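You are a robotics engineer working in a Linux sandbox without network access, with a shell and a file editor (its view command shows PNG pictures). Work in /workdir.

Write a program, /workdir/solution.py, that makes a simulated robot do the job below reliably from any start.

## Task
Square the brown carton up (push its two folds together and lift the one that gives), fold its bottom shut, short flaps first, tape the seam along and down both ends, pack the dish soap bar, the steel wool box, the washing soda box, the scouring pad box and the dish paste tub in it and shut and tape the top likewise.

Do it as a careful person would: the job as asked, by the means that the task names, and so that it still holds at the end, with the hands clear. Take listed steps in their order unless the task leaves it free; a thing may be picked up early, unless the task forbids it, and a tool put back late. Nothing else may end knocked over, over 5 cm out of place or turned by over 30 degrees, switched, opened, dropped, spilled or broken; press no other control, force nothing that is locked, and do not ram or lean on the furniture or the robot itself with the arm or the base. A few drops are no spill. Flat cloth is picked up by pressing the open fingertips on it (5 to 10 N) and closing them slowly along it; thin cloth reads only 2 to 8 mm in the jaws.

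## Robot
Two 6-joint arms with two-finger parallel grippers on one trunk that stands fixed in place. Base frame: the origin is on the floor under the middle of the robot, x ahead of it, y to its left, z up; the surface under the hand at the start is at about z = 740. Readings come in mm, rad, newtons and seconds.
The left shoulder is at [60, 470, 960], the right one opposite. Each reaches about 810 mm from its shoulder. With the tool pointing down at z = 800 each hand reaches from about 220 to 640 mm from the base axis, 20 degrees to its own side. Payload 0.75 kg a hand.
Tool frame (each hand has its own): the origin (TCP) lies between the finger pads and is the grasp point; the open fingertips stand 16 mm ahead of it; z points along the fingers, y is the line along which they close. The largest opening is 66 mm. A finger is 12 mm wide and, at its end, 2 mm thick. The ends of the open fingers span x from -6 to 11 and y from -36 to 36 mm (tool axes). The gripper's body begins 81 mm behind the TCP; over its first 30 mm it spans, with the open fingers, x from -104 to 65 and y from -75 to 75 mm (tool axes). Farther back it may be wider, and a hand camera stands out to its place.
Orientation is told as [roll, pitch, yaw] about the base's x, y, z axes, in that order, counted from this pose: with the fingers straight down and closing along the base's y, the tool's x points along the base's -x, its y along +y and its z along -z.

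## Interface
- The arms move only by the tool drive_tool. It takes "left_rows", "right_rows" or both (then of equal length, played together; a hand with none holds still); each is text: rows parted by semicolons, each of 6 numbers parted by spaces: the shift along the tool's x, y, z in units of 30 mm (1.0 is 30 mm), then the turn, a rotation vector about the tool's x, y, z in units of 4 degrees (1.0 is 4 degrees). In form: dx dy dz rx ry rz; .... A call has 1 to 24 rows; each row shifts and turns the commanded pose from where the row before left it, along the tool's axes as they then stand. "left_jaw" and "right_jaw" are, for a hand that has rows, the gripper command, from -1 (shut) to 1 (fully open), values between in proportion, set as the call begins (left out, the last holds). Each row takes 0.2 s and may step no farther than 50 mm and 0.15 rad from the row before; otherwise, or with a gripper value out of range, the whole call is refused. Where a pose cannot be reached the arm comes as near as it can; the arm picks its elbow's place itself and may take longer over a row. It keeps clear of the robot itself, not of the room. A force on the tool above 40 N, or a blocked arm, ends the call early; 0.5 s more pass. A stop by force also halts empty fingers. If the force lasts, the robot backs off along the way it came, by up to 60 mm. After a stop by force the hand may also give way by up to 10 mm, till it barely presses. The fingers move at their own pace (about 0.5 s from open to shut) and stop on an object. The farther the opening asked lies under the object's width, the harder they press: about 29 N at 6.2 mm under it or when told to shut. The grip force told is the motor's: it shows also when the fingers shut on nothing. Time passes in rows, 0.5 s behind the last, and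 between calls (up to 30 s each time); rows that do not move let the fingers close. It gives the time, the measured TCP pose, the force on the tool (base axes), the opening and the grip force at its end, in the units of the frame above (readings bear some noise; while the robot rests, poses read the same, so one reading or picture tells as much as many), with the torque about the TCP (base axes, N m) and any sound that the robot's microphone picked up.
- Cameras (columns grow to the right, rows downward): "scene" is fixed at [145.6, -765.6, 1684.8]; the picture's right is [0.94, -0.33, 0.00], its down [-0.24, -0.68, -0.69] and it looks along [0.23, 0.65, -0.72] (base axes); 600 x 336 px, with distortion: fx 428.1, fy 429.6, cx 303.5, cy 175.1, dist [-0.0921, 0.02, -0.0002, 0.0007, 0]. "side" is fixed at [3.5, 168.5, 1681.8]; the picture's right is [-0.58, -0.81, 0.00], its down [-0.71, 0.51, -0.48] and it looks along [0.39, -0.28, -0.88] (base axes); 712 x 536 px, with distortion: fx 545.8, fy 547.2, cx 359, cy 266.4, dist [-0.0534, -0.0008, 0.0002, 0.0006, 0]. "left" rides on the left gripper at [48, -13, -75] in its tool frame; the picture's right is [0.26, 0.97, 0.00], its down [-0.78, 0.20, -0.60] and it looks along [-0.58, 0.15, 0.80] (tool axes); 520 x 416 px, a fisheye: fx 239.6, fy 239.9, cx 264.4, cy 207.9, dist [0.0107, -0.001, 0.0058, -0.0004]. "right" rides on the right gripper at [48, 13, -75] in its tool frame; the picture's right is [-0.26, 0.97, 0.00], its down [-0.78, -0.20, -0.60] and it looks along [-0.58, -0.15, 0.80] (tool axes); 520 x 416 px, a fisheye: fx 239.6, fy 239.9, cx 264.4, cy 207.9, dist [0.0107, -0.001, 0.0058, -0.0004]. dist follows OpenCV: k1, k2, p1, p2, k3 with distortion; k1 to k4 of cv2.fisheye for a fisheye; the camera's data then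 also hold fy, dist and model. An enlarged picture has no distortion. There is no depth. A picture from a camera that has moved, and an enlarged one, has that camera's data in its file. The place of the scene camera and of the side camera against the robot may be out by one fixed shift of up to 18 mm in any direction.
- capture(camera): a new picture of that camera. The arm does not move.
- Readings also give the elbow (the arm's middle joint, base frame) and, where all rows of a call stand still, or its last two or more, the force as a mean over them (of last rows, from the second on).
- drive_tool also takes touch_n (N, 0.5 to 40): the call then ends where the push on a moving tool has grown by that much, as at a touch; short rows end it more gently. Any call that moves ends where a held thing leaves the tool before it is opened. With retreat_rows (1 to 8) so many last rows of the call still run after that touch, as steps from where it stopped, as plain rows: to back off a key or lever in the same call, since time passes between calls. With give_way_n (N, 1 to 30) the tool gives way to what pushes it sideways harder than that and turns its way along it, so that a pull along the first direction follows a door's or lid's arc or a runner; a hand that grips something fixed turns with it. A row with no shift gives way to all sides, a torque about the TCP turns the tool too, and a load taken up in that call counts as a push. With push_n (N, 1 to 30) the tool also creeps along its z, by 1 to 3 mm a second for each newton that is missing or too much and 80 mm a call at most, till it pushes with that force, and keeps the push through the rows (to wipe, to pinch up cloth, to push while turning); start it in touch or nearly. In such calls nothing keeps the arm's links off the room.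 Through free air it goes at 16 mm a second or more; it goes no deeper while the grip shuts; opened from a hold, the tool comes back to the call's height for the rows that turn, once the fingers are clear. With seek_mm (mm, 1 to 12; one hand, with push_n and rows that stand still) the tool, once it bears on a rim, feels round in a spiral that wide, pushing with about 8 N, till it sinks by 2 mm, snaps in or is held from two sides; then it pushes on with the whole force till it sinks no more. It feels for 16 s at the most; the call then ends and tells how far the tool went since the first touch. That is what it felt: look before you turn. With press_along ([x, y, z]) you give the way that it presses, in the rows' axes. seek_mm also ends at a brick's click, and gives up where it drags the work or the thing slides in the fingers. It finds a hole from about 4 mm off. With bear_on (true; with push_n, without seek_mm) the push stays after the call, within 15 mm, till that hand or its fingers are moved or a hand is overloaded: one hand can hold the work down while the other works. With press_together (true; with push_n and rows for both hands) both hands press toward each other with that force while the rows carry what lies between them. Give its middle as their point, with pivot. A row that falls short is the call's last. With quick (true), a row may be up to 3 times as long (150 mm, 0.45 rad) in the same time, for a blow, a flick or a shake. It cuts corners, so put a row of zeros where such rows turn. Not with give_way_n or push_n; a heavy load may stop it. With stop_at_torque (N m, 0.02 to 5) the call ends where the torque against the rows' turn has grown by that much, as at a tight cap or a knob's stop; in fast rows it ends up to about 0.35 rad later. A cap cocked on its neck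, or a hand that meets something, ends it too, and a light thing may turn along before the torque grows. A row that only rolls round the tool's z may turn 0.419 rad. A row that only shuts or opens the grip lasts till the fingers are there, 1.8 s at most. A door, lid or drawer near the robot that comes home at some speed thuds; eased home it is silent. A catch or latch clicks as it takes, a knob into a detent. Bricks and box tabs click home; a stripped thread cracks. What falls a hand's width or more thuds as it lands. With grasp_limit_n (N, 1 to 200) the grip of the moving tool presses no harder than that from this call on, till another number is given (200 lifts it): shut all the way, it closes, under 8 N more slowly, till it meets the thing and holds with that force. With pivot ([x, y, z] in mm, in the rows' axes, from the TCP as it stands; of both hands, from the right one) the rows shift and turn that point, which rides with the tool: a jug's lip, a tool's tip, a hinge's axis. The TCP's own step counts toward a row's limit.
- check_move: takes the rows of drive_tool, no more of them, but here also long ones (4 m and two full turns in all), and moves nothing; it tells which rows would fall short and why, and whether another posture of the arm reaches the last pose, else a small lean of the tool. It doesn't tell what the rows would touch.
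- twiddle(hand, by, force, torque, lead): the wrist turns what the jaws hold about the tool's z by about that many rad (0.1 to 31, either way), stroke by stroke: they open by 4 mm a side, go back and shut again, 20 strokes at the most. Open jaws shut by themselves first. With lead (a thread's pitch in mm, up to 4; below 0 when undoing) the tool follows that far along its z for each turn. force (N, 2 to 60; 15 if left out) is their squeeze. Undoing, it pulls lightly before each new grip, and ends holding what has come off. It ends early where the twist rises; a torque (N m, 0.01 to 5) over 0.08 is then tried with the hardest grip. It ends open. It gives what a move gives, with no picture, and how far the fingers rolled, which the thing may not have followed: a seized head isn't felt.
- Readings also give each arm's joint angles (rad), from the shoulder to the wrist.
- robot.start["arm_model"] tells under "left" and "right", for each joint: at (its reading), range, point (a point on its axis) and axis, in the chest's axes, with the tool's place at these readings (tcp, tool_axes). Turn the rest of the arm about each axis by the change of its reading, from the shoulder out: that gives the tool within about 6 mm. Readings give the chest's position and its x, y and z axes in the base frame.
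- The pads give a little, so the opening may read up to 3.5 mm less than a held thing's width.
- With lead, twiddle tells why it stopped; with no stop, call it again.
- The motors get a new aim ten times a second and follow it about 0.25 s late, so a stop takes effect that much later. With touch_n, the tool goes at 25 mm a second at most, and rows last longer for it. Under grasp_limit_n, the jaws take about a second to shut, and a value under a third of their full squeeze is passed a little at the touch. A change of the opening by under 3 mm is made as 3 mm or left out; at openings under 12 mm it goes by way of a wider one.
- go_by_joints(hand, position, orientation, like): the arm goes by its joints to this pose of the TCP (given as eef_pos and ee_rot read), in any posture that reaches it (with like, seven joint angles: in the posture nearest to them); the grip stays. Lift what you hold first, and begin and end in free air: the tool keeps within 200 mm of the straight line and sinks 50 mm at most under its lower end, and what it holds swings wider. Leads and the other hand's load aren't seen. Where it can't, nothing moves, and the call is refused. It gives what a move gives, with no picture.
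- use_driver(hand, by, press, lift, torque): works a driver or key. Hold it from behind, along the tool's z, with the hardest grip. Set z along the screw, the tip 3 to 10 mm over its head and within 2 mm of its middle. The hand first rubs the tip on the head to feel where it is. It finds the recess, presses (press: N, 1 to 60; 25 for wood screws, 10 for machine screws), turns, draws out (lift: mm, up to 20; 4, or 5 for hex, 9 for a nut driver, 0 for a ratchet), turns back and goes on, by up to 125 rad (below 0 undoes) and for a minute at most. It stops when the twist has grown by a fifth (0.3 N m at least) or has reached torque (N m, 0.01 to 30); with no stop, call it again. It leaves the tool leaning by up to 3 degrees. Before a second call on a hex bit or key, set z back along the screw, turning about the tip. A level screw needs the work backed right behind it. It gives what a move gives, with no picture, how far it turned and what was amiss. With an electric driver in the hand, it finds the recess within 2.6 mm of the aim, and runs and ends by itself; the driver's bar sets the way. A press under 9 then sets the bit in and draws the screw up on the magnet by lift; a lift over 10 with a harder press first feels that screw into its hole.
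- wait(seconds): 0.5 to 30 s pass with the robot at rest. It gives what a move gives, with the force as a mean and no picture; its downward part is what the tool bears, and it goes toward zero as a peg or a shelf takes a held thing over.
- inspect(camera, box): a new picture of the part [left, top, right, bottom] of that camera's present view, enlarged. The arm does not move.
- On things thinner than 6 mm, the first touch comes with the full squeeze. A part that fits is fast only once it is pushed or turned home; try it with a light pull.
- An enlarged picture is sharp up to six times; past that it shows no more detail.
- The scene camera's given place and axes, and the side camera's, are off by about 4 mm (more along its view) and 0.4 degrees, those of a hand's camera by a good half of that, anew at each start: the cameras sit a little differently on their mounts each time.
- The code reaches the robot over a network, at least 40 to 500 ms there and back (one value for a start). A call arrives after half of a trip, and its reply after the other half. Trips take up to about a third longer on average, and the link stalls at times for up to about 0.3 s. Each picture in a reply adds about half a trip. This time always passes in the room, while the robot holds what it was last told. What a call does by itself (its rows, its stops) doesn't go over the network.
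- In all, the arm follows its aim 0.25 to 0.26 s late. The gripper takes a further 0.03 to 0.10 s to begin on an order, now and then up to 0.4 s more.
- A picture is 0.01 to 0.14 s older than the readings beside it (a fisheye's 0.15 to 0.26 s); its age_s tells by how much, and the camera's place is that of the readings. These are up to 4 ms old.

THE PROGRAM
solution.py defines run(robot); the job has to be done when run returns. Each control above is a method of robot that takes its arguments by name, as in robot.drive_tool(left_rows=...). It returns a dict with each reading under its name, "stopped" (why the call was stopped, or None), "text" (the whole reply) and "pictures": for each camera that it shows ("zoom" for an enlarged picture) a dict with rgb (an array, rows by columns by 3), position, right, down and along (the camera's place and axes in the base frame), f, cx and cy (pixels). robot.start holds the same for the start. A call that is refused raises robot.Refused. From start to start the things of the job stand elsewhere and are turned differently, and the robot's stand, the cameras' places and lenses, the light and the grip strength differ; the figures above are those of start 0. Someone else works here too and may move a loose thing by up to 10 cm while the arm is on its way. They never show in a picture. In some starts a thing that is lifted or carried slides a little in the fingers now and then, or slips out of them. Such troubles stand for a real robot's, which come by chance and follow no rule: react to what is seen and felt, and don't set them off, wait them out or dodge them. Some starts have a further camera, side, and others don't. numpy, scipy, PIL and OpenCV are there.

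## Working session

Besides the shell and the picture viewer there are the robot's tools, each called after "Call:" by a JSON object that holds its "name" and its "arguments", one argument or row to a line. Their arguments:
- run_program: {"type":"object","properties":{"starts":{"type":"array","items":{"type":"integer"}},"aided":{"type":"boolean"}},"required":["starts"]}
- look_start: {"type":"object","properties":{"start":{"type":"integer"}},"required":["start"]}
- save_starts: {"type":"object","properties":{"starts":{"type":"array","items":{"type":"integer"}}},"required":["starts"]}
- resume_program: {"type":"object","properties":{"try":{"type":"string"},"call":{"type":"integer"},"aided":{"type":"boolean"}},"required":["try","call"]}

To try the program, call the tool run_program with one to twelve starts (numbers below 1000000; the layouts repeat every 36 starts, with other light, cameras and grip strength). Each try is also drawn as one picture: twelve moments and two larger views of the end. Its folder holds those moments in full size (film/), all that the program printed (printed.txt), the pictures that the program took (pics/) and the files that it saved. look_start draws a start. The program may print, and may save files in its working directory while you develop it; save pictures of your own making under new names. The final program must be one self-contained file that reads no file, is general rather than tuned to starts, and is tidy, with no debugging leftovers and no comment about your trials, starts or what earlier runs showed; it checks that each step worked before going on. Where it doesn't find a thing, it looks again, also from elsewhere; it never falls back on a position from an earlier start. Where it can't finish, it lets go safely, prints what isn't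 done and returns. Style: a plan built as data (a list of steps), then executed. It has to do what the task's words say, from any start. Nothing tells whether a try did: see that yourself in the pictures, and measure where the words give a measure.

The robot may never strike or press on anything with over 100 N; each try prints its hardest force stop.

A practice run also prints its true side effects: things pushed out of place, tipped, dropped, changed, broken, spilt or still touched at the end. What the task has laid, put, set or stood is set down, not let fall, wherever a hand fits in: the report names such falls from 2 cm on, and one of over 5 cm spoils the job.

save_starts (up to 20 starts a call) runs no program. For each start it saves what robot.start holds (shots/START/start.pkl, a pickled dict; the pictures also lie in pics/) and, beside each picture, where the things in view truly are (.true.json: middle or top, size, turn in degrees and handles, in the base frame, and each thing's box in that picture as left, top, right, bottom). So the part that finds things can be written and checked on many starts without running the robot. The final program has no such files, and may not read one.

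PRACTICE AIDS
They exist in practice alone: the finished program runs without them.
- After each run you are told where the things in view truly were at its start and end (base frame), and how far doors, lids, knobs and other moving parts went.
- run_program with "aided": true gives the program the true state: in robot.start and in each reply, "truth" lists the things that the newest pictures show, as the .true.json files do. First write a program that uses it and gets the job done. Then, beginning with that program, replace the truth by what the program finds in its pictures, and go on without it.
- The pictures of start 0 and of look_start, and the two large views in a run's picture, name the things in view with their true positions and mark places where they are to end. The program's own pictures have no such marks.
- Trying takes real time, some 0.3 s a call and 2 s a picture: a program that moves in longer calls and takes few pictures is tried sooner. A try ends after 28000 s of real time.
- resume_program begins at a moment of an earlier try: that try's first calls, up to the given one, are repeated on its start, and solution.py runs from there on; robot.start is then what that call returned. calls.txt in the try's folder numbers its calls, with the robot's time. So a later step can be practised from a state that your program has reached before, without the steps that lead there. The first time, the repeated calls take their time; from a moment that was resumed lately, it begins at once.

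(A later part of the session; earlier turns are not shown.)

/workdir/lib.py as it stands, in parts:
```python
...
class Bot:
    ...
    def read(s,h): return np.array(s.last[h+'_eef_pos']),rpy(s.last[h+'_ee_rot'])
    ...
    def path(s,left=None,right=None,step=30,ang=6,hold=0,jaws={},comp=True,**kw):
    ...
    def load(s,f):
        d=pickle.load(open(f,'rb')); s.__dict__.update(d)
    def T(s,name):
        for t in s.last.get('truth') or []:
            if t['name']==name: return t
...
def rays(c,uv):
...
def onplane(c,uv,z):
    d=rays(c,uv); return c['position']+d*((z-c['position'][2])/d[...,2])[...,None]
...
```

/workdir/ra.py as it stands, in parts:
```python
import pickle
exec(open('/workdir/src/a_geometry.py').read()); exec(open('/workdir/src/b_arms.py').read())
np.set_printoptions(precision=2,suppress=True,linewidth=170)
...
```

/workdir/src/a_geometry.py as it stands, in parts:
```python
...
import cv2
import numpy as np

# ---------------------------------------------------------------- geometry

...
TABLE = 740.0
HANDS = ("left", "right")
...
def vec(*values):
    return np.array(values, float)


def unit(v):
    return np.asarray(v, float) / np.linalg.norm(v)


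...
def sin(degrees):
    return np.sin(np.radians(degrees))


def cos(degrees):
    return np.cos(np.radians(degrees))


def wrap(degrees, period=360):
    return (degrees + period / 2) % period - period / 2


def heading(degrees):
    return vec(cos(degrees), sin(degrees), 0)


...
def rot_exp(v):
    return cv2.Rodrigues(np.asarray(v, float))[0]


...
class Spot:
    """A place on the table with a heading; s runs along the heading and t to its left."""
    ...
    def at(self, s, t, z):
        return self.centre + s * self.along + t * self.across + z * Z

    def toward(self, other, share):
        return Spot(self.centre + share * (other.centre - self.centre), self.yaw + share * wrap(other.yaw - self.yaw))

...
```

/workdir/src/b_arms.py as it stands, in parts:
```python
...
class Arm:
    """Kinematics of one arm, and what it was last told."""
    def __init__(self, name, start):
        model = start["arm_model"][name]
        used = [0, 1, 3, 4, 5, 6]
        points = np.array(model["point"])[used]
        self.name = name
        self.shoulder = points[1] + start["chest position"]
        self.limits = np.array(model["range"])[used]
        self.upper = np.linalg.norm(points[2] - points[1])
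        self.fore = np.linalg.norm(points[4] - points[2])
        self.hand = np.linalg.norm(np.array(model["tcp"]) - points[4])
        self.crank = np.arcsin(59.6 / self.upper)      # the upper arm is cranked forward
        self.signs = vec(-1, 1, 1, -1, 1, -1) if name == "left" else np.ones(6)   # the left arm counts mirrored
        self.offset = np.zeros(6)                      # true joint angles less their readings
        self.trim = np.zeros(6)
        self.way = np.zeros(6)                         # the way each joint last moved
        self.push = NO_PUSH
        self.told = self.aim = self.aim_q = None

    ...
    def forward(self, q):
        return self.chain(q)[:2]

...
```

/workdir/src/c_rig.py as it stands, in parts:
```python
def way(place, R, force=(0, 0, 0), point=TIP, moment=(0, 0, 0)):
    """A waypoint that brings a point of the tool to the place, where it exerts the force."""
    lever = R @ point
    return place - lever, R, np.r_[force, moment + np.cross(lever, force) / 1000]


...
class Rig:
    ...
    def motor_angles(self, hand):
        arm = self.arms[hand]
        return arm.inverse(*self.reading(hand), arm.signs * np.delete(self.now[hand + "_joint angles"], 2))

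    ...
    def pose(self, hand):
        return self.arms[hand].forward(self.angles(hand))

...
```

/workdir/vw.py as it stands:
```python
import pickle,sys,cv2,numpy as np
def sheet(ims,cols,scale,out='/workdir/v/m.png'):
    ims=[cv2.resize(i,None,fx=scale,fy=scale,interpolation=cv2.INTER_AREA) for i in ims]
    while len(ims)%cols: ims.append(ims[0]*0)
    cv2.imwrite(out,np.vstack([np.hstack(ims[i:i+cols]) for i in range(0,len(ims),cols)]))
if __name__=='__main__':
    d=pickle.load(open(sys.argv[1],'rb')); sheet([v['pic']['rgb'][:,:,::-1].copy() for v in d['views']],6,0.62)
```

View /workdir/v/m.png

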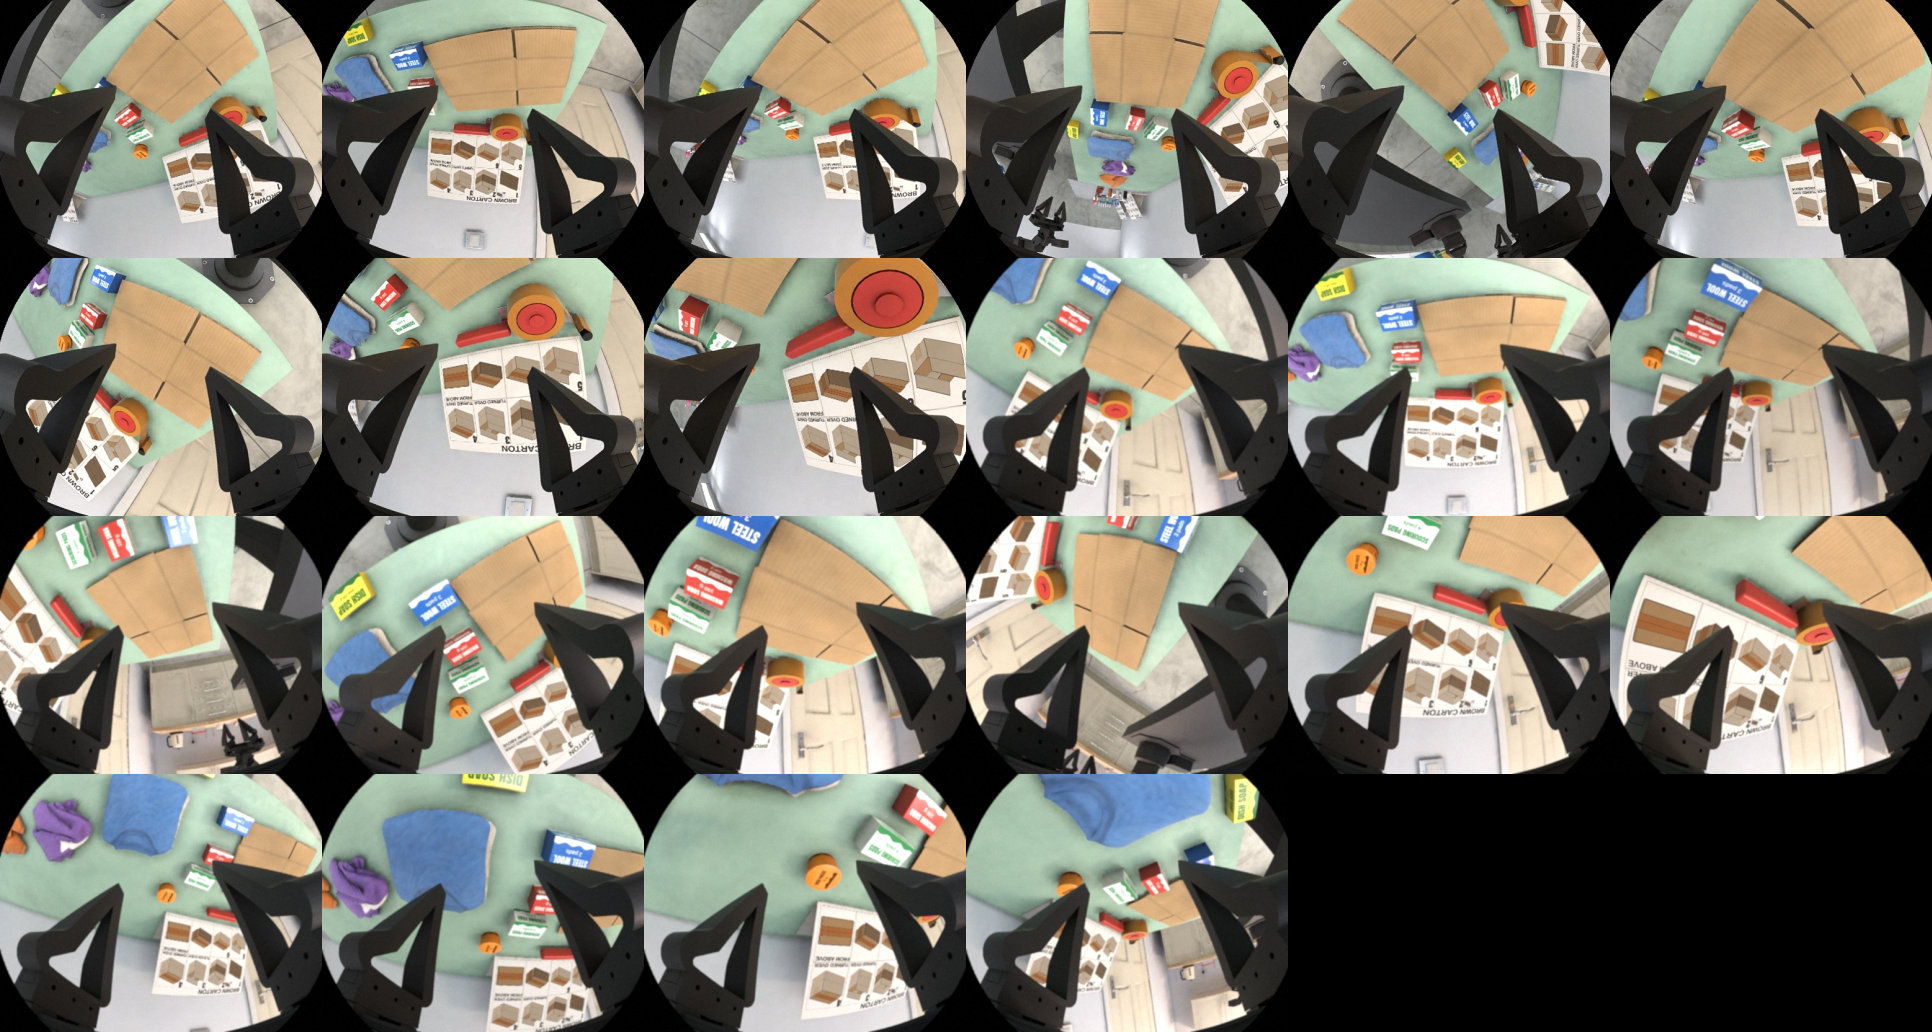

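```bash
cd /workdir && cat > /tmp/c.py <<'E'
import sys; sys.path.insert(0,'/workdir')
from lay import *
from vw import sheet
ims=[]
for s in (20,41,24,87):
    d=pickle.load(open(f'runs/062_start{s}/views.pkl','rb'))
    for h in ('left','right'):
        im=np.zeros((400,480,3),np.float32); n=np.zeros((400,480)); refs=[]
        for v in d['views']:
            if v['hand']!=h: continue
            c=v['pic']; rgb=cv2.GaussianBlur(c['rgb'].astype(np.float32),(0,0),1); H,W=rgb.shape[:2]
            uv=np.stack(np.meshgrid(np.arange(W),np.arange(H)),-1); P=onplane(c,uv,750); dd=rays(c,uv)
            m=(P[...,0]>270)&(P[...,0]<740)&(P[...,1]>-380)&(P[...,1]<200)&(dd[...,2]<0)&(rgb.max(2)>60)
            L=np.log(rgb+8); a,b=L[...,0]-L[...,1],L[...,2]-L[...,1]
            g=m&(a<-0.06)&(b<0.02)&(b>-0.4)&(a>-0.5); a0,b0=np.median(a[g]),np.median(b[g]); refs.append((a0,b0,np.median(rgb[g][:,1])))
            gr=np.hypot(cv2.Sobel(L,-1,1,0),cv2.Sobel(L,-1,0,1)).max(2); m&=gr<0.35
            x=np.clip(((a-a0)[m]+0.9)*200,0,479).astype(int); y=np.clip((0.9-(b-b0)[m])*160,0,399).astype(int)
            np.add.at(im,(y,x),rgb[m]); np.add.at(n,(y,x),1)
        print(s,h,np.round(np.array(refs),2).T.tolist()[0][:9],np.round(np.array(refs),2).T.tolist()[1][:9],np.round(np.array(refs)).T.tolist()[2][:9])
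        o=(im/np.maximum(n,1)[...,None]*np.clip(np.log(n+1)/2.5,0,1)[...,None])[:,:,::-1].astype(np.uint8).copy()
        for k in np.arange(-1.5,1.6,.5): cv2.line(o,(int((k+.9)*200),0),(int((k+.9)*200),400),(60,60,60)); cv2.line(o,(0,int((.9-k)*160)),(480,int((.9-k)*160)),(60,60,60))
        ims.append(o)
sheet(ims,4,1)
E
python3 /tmp/c.py
```

```text
20 left [-0.18000000715255737, -0.18000000715255737, -0.18000000715255737, -0.18000000715255737, -0.18000000715255737, -0.18000000715255737, -0.18000000715255737, -0.18000000715255737, -0.18000000715255737] [-0.12999999523162842, -0.11999999731779099, -0.12999999523162842, -0.12999999523162842, -0.11999999731779099, -0.12999999523162842, -0.11999999731779099, -0.12999999523162842, -0.14000000059604645] [203.0, 181.0, 197.0, 192.0, 177.0, 194.0, 194.0, 171.0, 168.0]
20 right [-0.17000000178813934, -0.17000000178813934, -0.17000000178813934, -0.1599999964237213, -0.1599999964237213, -0.17000000178813934, -0.1599999964237213, -0.1599999964237213, -0.1599999964237213] [-0.15000000596046448, -0.15000000596046448, -0.15000000596046448, -0.15000000596046448, -0.15000000596046448, -0.15000000596046448, -0.14000000059604645, -0.15000000596046448, -0.15000000596046448] [180.0, 190.0, 190.0, 186.0, 185.0, 192.0, 207.0, 165.0, 165.0]
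41 left [-0.09000000357627869, -0.10000000149011612, -0.09000000357627869, -0.10000000149011612, -0.11999999731779099, -0.09000000357627869, -0.10999999940395355, -0.10999999940395355, -0.10999999940395355] [-0.1599999964237213, -0.1599999964237213, -0.1599999964237213, -0.17000000178813934, -0.18000000715255737, -0.1599999964237213, -0.17000000178813934, -0.17000000178813934, -0.18000000715255737] [253.0, 248.0, 254.0, 252.0, 242.0, 254.0, 245.0, 253.0, 253.0]
41 right [-0.10000000149011612, -0.10999999940395355, -0.10000000149011612, -0.10000000149011612, -0.10000000149011612, -0.10000000149011612, -0.10000000149011612, -0.10000000149011612, -0.10000000149011612] [-0.11999999731779099, -0.11999999731779099, -0.11999999731779099, -0.11999999731779099, -0.11999999731779099, -0.12999999523162842, -0.12999999523162842, -0.12999999523162842, -0.12999999523162842] [215.0, 205.0, 204.0, 228.0, 207.0, 214.0, 203.0, 189.0, 182.0]
24 left [-0.1899999976158142, -0.1899999976158142, -0.1899999976158142, -0.1899999976158142, -0.1899999976158142, -0.1899999976158142, -0.1899999976158142, -0.1899999976158142, -0.1899999976158142] [-0.11999999731779099, -0.11999999731779099, -0.11999999731779099, -0.11999999731779099, -0.11999999731779099, -0.11999999731779099, -0.11999999731779099, -0.11999999731779099, -0.11999999731779099] [198.0, 180.0, 191.0, 191.0, 190.0, 202.0, 181.0, 172.0, 184.0]
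24 right [-0.15000000596046448, -0.15000000596046448, -0.15000000596046448, -0.14000000059604645, -0.15000000596046448, -0.15000000596046448, -0.14000000059604645, -0.14000000059604645, -0.12999999523162842] [-0.11999999731779099, -0.11999999731779099, -0.11999999731779099, -0.11999999731779099, -0.11999999731779099, -0.11999999731779099, -0.11999999731779099, -0.11999999731779099, -0.11999999731779099] [215.0, 188.0, 197.0, 201.0, 188.0, 180.0, 182.0, 205.0, 199.0]
87 left [-0.14000000059604645, -0.14000000059604645, -0.14000000059604645, -0.14000000059604645, -0.14000000059604645, -0.15000000596046448, -0.14000000059604645, -0.12999999523162842, -0.14000000059604645] [-0.12999999523162842, -0.12999999523162842, -0.12999999523162842, -0.11999999731779099, -0.12999999523162842, -0.11999999731779099, -0.11999999731779099, -0.14000000059604645, -0.14000000059604645] [189.0, 189.0, 199.0, 186.0, 181.0, 193.0, 209.0, 176.0, 170.0]
87 right [-0.12999999523162842, -0.14000000059604645, -0.12999999523162842, -0.11999999731779099, -0.12999999523162842, -0.12999999523162842, -0.12999999523162842, -0.11999999731779099, -0.11999999731779099] [-0.11999999731779099, -0.11999999731779099, -0.11999999731779099, -0.11999999731779099, -0.10999999940395355, -0.11999999731779099, -0.10999999940395355, -0.12999999523162842, -0.12999999523162842] [202.0, 211.0, 179.0, 207.0, 200.0, 204.0, 204.0, 197.0, 196.0]
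```

View /workdir/v/m.png

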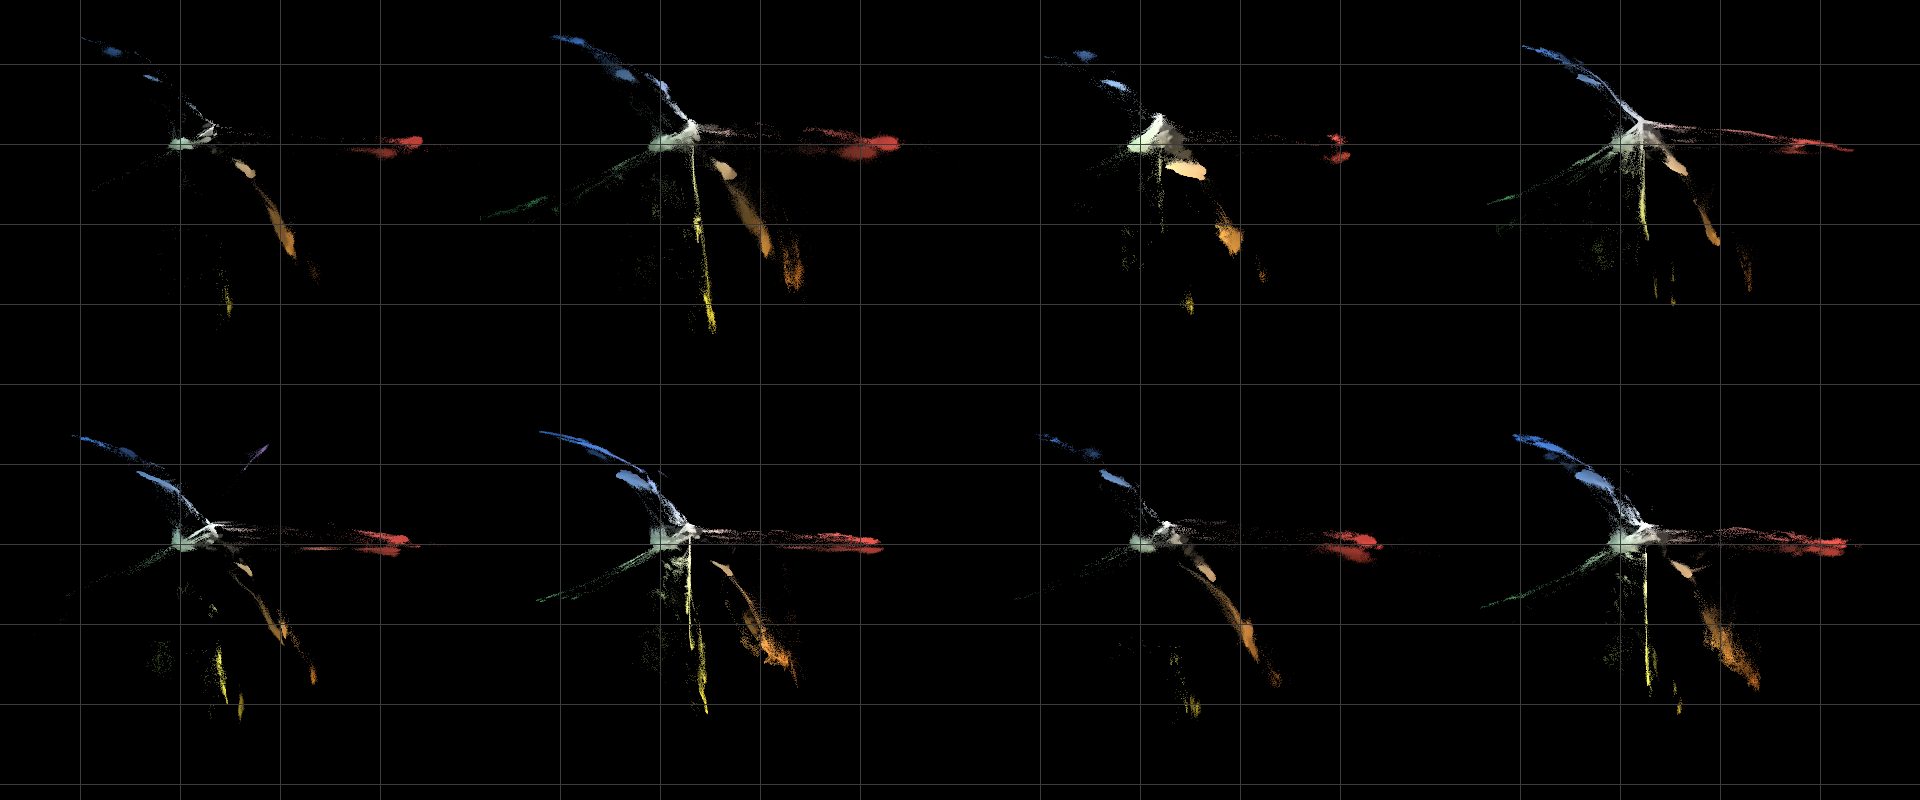

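```bash
cd /workdir && python3 - <<'E'
import pickle,numpy as np,glob
from vw import sheet
ims=[];L=[]
for f in glob.glob('shots/*/start.pkl'):
    st=pickle.load(open(f,'rb'))
    for h in('left','right'):
        r=st['pictures'][h]['rgb']; L.append(((r[:140].max(2)>=254).mean(),np.median(r[:140,130:390,1]),f,h))
L.sort(reverse=True); print([(round(a,2),b,f.split('/')[1],h) for a,b,f,h in L[:10]]); D=sorted(L,key=lambda l:l[1])
d=pickle.load(open('runs/062_start41/views.pkl','rb'))
ims=[d['views'][i]['pic']['rgb'][:,:,::-1].copy() for i in (0,3,7,18)]+[pickle.load(open(f,'rb'))['pictures'][h]['rgb'][:,:,::-1].copy() for _,_,f,h in L[:4]+D[:4]]
sheet(ims,4,0.8,'v/m2.png')
E
```

```text
[(np.float64(0.35), np.float64(210.0), '56', 'left'), (np.float64(0.25), np.float64(217.0), '41', 'left'), (np.float64(0.1), np.float64(189.0), '15', 'left'), (np.float64(0.09), np.float64(203.0), '8', 'left'), (np.float64(0.08), np.float64(177.0), '240', 'left'), (np.float64(0.08), np.float64(192.0), '6', 'left'), (np.float64(0.07), np.float64(189.0), '87', 'left'), (np.float64(0.05), np.float64(189.0), '56', 'right'), (np.float64(0.04), np.float64(204.0), '33', 'left'), (np.float64(0.04), np.float64(185.0), '26', 'left')]
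```

View /workdir/v/m2.png

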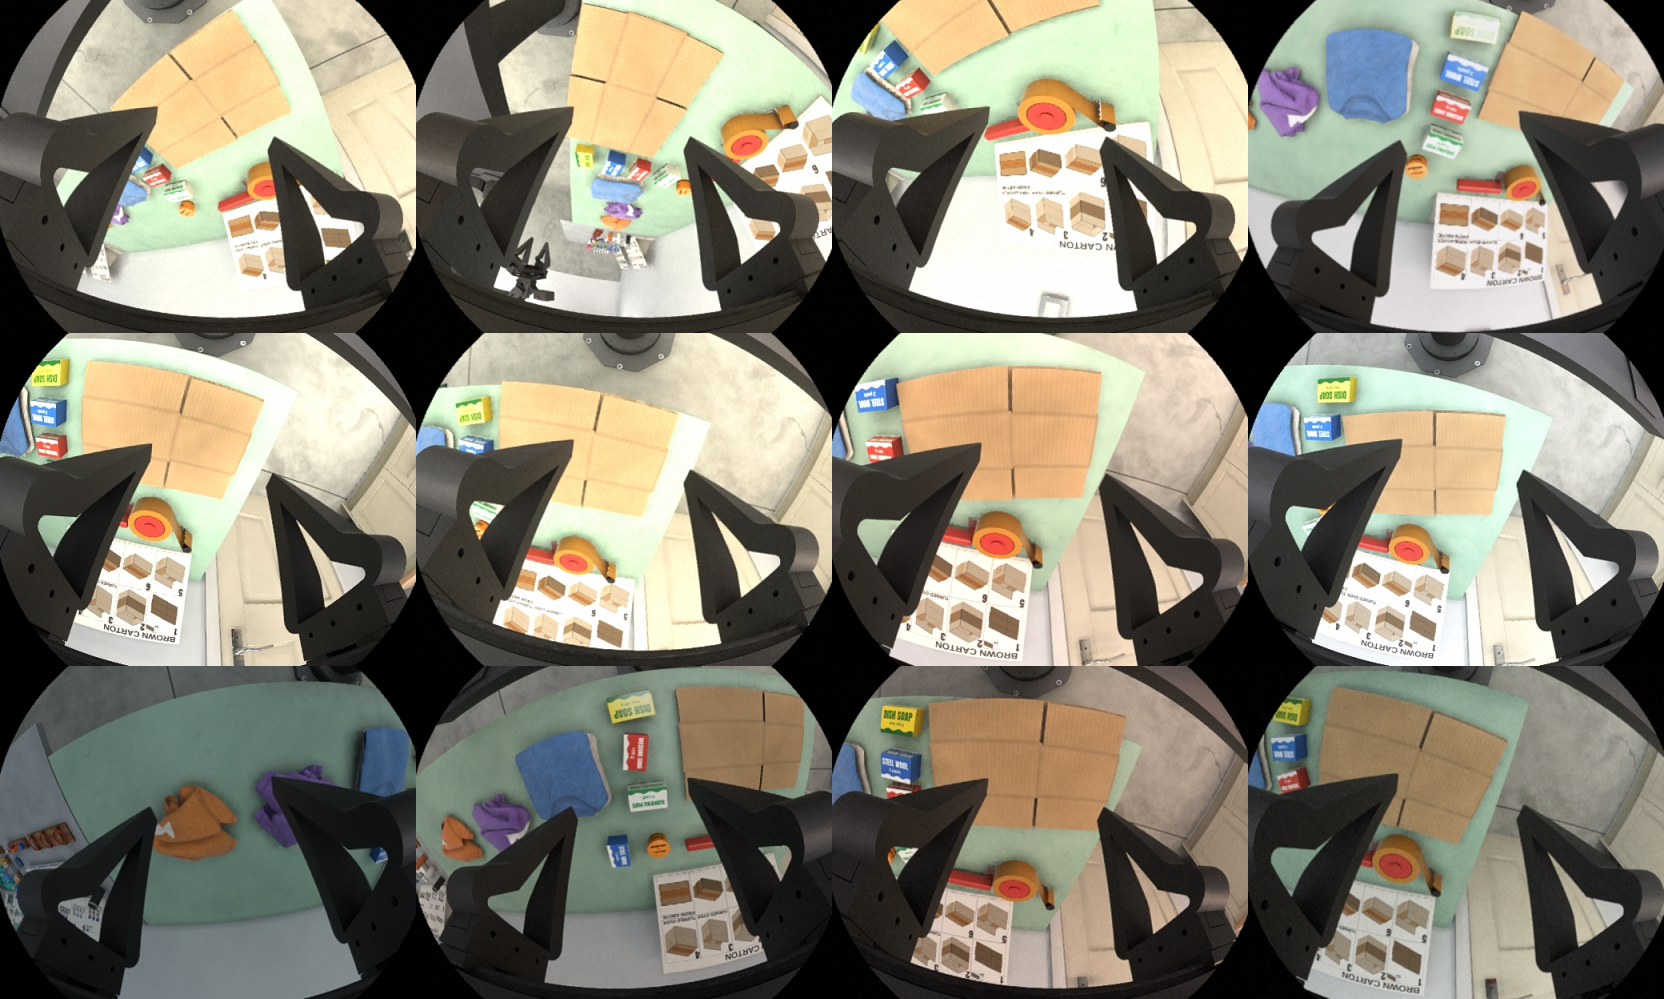

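```bash
cd /workdir && python3 - <<'E'
p='/workdir/src/a_geometry.py'; s=open(p).read()
s=s.replace("import numpy as np\n","import numpy as np\nfrom scipy.optimize import least_squares\n")
s=s.replace('''    def toward(self''','''    def place(self, points):
        return self.centre + points @ np.array([self.along, self.across, Z])

    def local(self, point):
        return np.array([self.along, self.across, Z]) @ (point - self.centre)

    def toward(self''')
s=s.rstrip('\n')+'\n\n\n'
open(p,'w').write(s)
p='/workdir/src/b_arms.py'; s=open(p).read()
s=s.replace('''        self.trim = np.zeros(6)''','''        self.mount = np.zeros(6)                       # how the camera sits off its given place: turn and shift
        self.trim = np.zeros(6)''')
open(p,'w').write(s)
E
cat > src/d_shapes.py <<'E'


# ---------------------------------------------------------------- shapes
# A shape is a list of convex prisms; a prism is an array of its two end rings of corners.

BOARD, FLAP = 3.5, 70
HINGE_HEIGHTS = (50.75, 47.25)                         # long and short flaps, from the carton's middle
UPRIGHT, SHUT = (0, 0, 0, 0), (90, 90, 90, 90)         # flap angles: long, short, long, short


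def slab(corner, a, b, c):
    ring = corner + np.array([0 * a, a, a + b, b])
    return np.array([ring, ring + c])


def block(middle, size):
    return slab(middle - size / 2, *np.diag(size))


def drum(foot, radius, height):
    ring = foot + 1.006 * radius * np.array([heading(angle) for angle in range(0, 360, 15)])
    return np.array([ring, ring + height * Z])


def carton(fold, upper, lower):
    """Walls and flaps about the carton's middle, its axis along z; fold is the angle between the walls."""
    slant = 70 * heading(180 - fold)
    corners = [-100 * X - slant, 100 * X - slant, 100 * X + slant, -100 * X + slant]
    panels = []
    for k, (a, b) in enumerate(zip(corners, corners[1:] + corners[:1])):
        run, half = unit(b - a), HINGE_HEIGHTS[k % 2]
        out = vec(run[1], -run[0], 0)
        panels.append(slab(a - half * Z, b - a, 2 * half * Z, BOARD * out))
        for up, angle in ((Z, upper[k]), (-Z, lower[k])):
            face = out * cos(angle) + up * sin(angle)
            panels.append(slab(a + 3 * run + half * up + BOARD / 2 * (out - face), b - a - 6 * run,
                               FLAP * (up * cos(angle) - out * sin(angle)), BOARD * face))
    return panels


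def lying_carton(fold):
    return [panel[..., [0, 2, 1]] + (TABLE + BOARD + 70 * sin(fold)) * Z for panel in carton(fold, UPRIGHT, UPRIGHT)]


def standing_carton(hinge, upper):
    """The carton with its upper long hinges at that height: on its open flaps, or on a closed end."""
    lower = UPRIGHT if hinge > TABLE + 140 else SHUT
    return [panel + (hinge - HINGE_HEIGHTS[0]) * Z for panel in carton(90, upper, lower)]


def lying_gun():
    """The red parts of the tape gun, from the middle of its roll, headed toward its roller."""
    return [drum(793 * Z, 37.5, 1), block(vec(-127, -25.5, 769), vec(124, 19, 39))]


def placed(shape, pose):
    spot = Spot(pose[:2], pose[2])
    return [spot.place(prism) for prism in shape]


def edge_points(shape, spacing):
    """Points along all edges of a shape, as pairs of corner numbers and the share of the way between them."""
    pairs, first = [], 0
    for prism in shape:
        count = prism.shape[1]
        ring, following = first + np.arange(count), first + (np.arange(count) + 1) % count
        pairs += [np.c_[ring, following], np.c_[ring, following] + count, np.c_[ring, ring + count]]
        first += 2 * count
    pairs, corners = np.concatenate(pairs), corners_of(shape)
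    counts = np.round(np.linalg.norm(corners[pairs[:, 0]] - corners[pairs[:, 1]], axis=1) / spacing + 0.1).astype(int)
    return np.repeat(pairs, counts, axis=0), np.concatenate([(np.arange(n) + 0.5) / max(n, 1) for n in counts])[:, None]


def corners_of(shape):
    return np.concatenate([prism.reshape(-1, 3) for prism in shape])


def between(corners, pairs, shares):
    return corners[pairs[:, 0]] * (1 - shares) + corners[pairs[:, 1]] * shares


def struck(shape, eye, points, depth=np.inf):
    """Which of the rays from the eye through the points meet the shape, before that multiple of their length."""
    hit = np.zeros(len(points), bool)
    for ring, other in shape:
        cap = np.cross(ring[1] - ring[0], ring[2] - ring[1])
        normals = np.vstack([np.cross(np.roll(ring, -1, axis=0) - ring, other - ring), cap, cap])
        anchors = np.vstack([ring, ring[0], other[0]])
        normals *= np.sign(((anchors - (ring + other).mean(0) / 2) * normals).sum(1))[:, None]
        slopes = (points - eye) @ normals.T + 1e-9
        reach = ((anchors - eye) * normals).sum(1) / slopes
        enter = np.where(slopes < 0, reach, 0).max(1)
        hit |= enter < np.minimum(np.where(slopes > 0, reach, np.inf).min(1), depth)
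    return hit


def outline(shape, eye, spacing, hidden_by=()):
    """The edge points of a shape that stand against the background, and the way out from each."""
    pairs, shares = edge_points(shape, spacing)
    corners = corners_of(shape)
    out = np.cross(corners[pairs[:, 1]] - corners[pairs[:, 0]], between(corners, pairs, shares) - eye)
    out /= np.linalg.norm(out, axis=1)[:, None]
    pairs, shares, out = np.r_[pairs, pairs], np.r_[shares, shares], np.r_[out, -out]
    for margin in (0.3, 3.5):
        free = ~struck(shape, eye, between(corners, pairs, shares) + margin * out)
        pairs, shares, out = pairs[free], shares[free], out[free]
    free = ~struck(hidden_by, eye, between(corners, pairs, shares), 1)
    return pairs[free], shares[free], out[free]
E
cat > src/e_views.py <<'E'


# ---------------------------------------------------------------- pictures

TABLE_TINT = vec(-0.17, -0.12)                         # log(R/G) and log(B/G) of the table top under white light
COLOURS = {                                            # hue and its spread (degrees), least and most saturation
    "table": (215, 42, 0.10, 0.42), "card": (297, 36, 0.20, 0.95), "tape": (297, 25, 0.55, 9),
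    "red": (353, 24, 0.42, 9), "blue": (137, 35, 0.42, 9), "yellow": (270, 13, 0.40, 9),
    "orange": (298, 16, 0.55, 9), "green": (220, 35, 0.45, 9), "white": (0, 999, -1, 0.10),
}


def ramp(value, width):
    return np.clip(0.5 + value / width, 0, 1)


class View:
    """A picture from a hand's camera, and the joint readings that it was taken at."""

    def __init__(self, arm, angles, picture):
        self.arm, self.angles, self.lens = arm, angles, picture
        p, R = arm.forward(angles)
        self.seat = R.T @ (picture["position"] - p)
        self.facing = R.T @ np.c_[picture["right"], picture["down"], picture["along"]]
        self.aim(arm.offset, arm.mount)
        self.rgb = cv2.GaussianBlur(picture["rgb"].astype(np.float32), (0, 0), 0.7)
        logs = np.log(self.rgb + 8)
        self.tint = logs[..., [0, 2]] - logs[..., [1]]

    def aim(self, offset, mount):
        p, R = self.arm.forward(self.angles + offset)
        self.eye, self.axes = p + R @ (self.seat + mount[3:]), R @ rot_exp(mount[:3]) @ self.facing

    def table_colour(self):
        """Tint and brightness of the bare table in this picture, if enough of it shows."""
        grid = np.stack(np.meshgrid(np.arange(280, 740, 8), np.arange(-400, 240, 8), TABLE), -1).reshape(-1, 3)
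        pixels = self.project(grid)
        tint, rgb = self.sample(self.tint, pixels), self.sample(self.rgb, pixels)
        bare = (tint[:, 0] < -0.05) & (tint[:, 0] > -0.4) & (tint[:, 1] < 0) & (tint[:, 1] > -0.35) & (rgb[:, 1] > 55)
        unclipped = bare & (rgb[:, 1] < 245)
        if bare.sum() > 100:
            return np.median(tint[unclipped if unclipped.sum() > 40 else bare], axis=0), np.median(rgb[bare, 1])

    def balance(self, table_tint, brightness):
        tint = self.tint - table_tint + TABLE_TINT
        self.hue = np.degrees(np.arctan2(tint[..., 1], tint[..., 0])).astype(np.float32)
        self.saturation = np.linalg.norm(tint, axis=2).astype(np.float32)
        dark = ((self.rgb.max(2) < 0.45 * brightness) & (self.saturation < 0.25)).astype(np.uint8)
        robot = cv2.morphologyEx(cv2.morphologyEx(dark, cv2.MORPH_OPEN, np.ones((5, 5))), cv2.MORPH_CLOSE, np.ones((9, 9)))
        self.blocked = cv2.dilate(robot, np.ones((5, 5))) > 0
        self.maps = {}

    def coloured(self, colours):
        """How surely each pixel has one of the colours; not a number where the robot is in the way."""
        if colours not in self.maps:
            shares = [ramp(spread - abs(wrap(self.hue - hue)), 14) * ramp(self.saturation - least, 0.1)
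                      * ramp(most - self.saturation, 0.1) for hue, spread, least, most in map(COLOURS.get, colours.split())]
            self.maps[colours] = np.where(self.blocked, np.nan, np.max(shares, axis=0)).astype(np.float32)
        return self.maps[colours]

    def project(self, points):
        ray, lens = (points - self.eye) @ self.axes, self.lens
        radius = np.hypot(ray[..., 0], ray[..., 1]) + 1e-9
        angle = np.minimum(np.arctan2(radius, ray[..., 2]), 1.6)
        scale = angle * np.polyval([*lens["dist"][::-1], 1], angle ** 2) / radius
        return ray[..., :2] * scale[..., None] * [lens["f"], lens["fy"]] + [lens["cx"], lens["cy"]]

    @staticmethod
    def sample(image, pixels):
        grid = pixels.reshape(len(pixels), -1, 2).astype(np.float32)
        values = cv2.remap(image, grid, None, cv2.INTER_LINEAR, borderValue=(np.nan,) * 3)
        return values.reshape(pixels.shape[:-1] + image.shape[2:])

    def share(self, colours, points):
        return self.sample(self.coloured(colours), self.project(points))

    def edges(self, colours, points, out, reach):
        """Look along the way out from each point for the place where the colour ends."""
        pixels = self.project(points)
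        tangent = self.project(points + np.cross(out, points - self.eye) / 300) - pixels
        normals = tangent[:, ::-1] * [1, -1] / np.linalg.norm(tangent, axis=1)[:, None]
        normals *= np.sign(((self.project(points + out) - pixels) * normals).sum(1))[:, None]
        steps = np.arange(-reach - 4, reach + 5)
        profile = self.sample(self.coloured(colours), pixels[:, None] + steps[:, None] * normals[:, None])
        means = (profile[:, :-2] + profile[:, 1:-1] + profile[:, 2:]) / 3
        drop = means[:, :-4] - means[:, 4:]
        best = np.nan_to_num(drop * (1 - 0.3 * (steps[3:-3] / (reach + 1)) ** 2)).argmax(1)
        pixels = pixels + steps[3:-3][best, None] * normals
        fine = np.arange(-3, 3.1, 0.5)
        change = np.linalg.norm(np.diff(self.sample(self.rgb, pixels[:, None] + fine[:, None] * normals[:, None]), axis=1), axis=2)
        weights = np.nan_to_num(change) ** 3 + 1e-6
        pixels += (weights @ (fine[1:] - 0.25) / weights.sum(1))[:, None] * normals
        return pixels, normals, drop[np.arange(len(best)), best] > 0.45, np.isfinite(drop[:, reach + 1])


def search(views, shape, colours, guess, span, turns, step):
    """The pose near the guess at which the shape's outline best parts the colour from the rest."""
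    ticks = np.arange(-span, span + 1, step)
    shifts = np.stack(np.meshgrid(ticks, ticks, 0), -1).reshape(-1, 1, 3)
    found = []
    for yaw in guess[2] + np.array(turns):
        solids, score, total = placed(shape, [*guess[:2], yaw]), 0, 1
        for view in views:
            pairs, shares, out = outline(solids, view.eye, min(2.5 * step, 25))
            points = between(corners_of(solids), pairs, shares) + shifts
            contrast = view.share(colours, points - step * out) - view.share(colours, points + step * out)
            score, total = score + np.nansum(contrast, axis=1), total + len(out)
        found.append((score.max() / total, *(guess[:2] + shifts[score.argmax(), 0, :2]), yaw))
    return vec(*max(found)[1:]), max(found)[0]


def match(view, solids, colours, reach, hidden_by=()):
    """Edge points of the solids, where the picture shows them, and how many of them were in plain view."""
    pairs, shares, out = outline(solids, view.eye, 6, hidden_by)
    if not len(out):
        return (pairs, shares, np.zeros((0, 2)), np.zeros((0, 2))), 0
    pixels, normals, found, in_view = view.edges(colours, between(corners_of(solids), pairs, shares), out, reach)
    return (pairs[found], shares[found], pixels[found], normals[found]), in_view.sum()


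def misses(view, corners, matches):
    pairs, shares, pixels, normals = matches
    return ((view.project(between(corners, pairs, shares)) - pixels) * normals).sum(1)


def adjust(errors, start, scales, tolerance):
    """Least squares that shrugs off outliers and stays within about the scales of the start."""
    def residuals(change):
        error = errors(start + change * scales)
        return np.r_[error / (1 + (error / tolerance) ** 2) ** 0.35, change]
    return start + least_squares(residuals, np.zeros(len(start)), diff_step=1e-4, max_nfev=8).x * scales


def refine(views, model, colours, values, scales, hidden_by=()):
    """Fit the model's values to the edges in the views. Gives them, and the share and count of edge points that agree."""
    for reach in (9, 5, 3):
        matched = [match(view, model(values), colours, reach, hidden_by) for view in views]

        def errors(trial):
            corners = corners_of(model(trial))
            return np.concatenate([misses(view, corners, matches) for view, (matches, _) in zip(views, matched)])

        values = adjust(errors, values, scales, reach / 3)
    agreeing = (abs(errors(values)) < 2.5).sum()
    return values, agreeing / (1 + sum(count for _, count in matched)), agreeing
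E
cat > off.py <<'E'
import pickle,glob,time,sys
for f in sorted(glob.glob('/workdir/src/*.py')): exec(compile(open(f).read(),f,'exec'))
np.set_printoptions(precision=1,suppress=True,linewidth=190)
from vw import sheet
def load(path):
    d=pickle.load(open(path,'rb')); arms={h:Arm(h,d['start']) for h in HANDS}; V=[]
    class Fake(Rig):
        def __init__(s): s.arms=arms
    rig=Fake()
    for v in d['views']:
        rig.now=v['now']; w=View(arms[v['hand']],rig.motor_angles(v['hand']),v['pic']); w.tag=v['tag']; w.way=v.get('way'); w.tc=w.table_colour(); V.append(w)
    for h in HANDS:
        t=np.median([w.tc[0] for w in V if w.arm.name==h and w.tc],axis=0)
        for w in V:
            if w.arm.name==h: w.balance(t,w.tc[1] if w.tc else 180)
    return d,arms,V
def draw(view,things,base=None):
    im=cv2.resize(view.lens['rgb'][:,:,::-1] if base is None else base,None,fx=2,fy=2,interpolation=cv2.INTER_CUBIC)
    for solids,col in things:
        pairs,shares,out=outline(solids,view.eye,6); P=view.project(between(corners_of(solids),pairs,shares))
        for p in P: cv2.circle(im,tuple(np.int32(np.clip(p*2+.5,-99,9999)*8)),8,(255,0,255),-1,cv2.LINE_AA,3)
        m,_=match(view,solids,col,3)
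        for p in m[2]: cv2.circle(im,tuple(np.int32((p*2+.5)*8)),6,(255,0,0),-1,cv2.LINE_AA,3)
    return im
E
cat > /tmp/t1.py <<'E'
exec(open('/workdir/off.py').read())
d,arms,V=load('runs/062_start41/views.pkl'); ims=[]
for w in [V[i] for i in (0,3,7,9,13,16,18,19)]:
    im=np.zeros(w.rgb.shape); pal=dict(table=(0,90,0),card=(60,120,170),red=(0,0,255),blue=(255,0,0),yellow=(0,255,255),orange=(0,120,255),green=(0,255,0),white=(255,255,255))
    for c,b in pal.items():
        m=np.nan_to_num(w.coloured(c))[...,None]; im=im*(1-m)+m*b
    im[w.blocked]=(70,0,70); ims.append(im.astype(np.uint8))
sheet(ims,4,0.9)
E
python3 /tmp/t1.py
```

```text
(no output)
```

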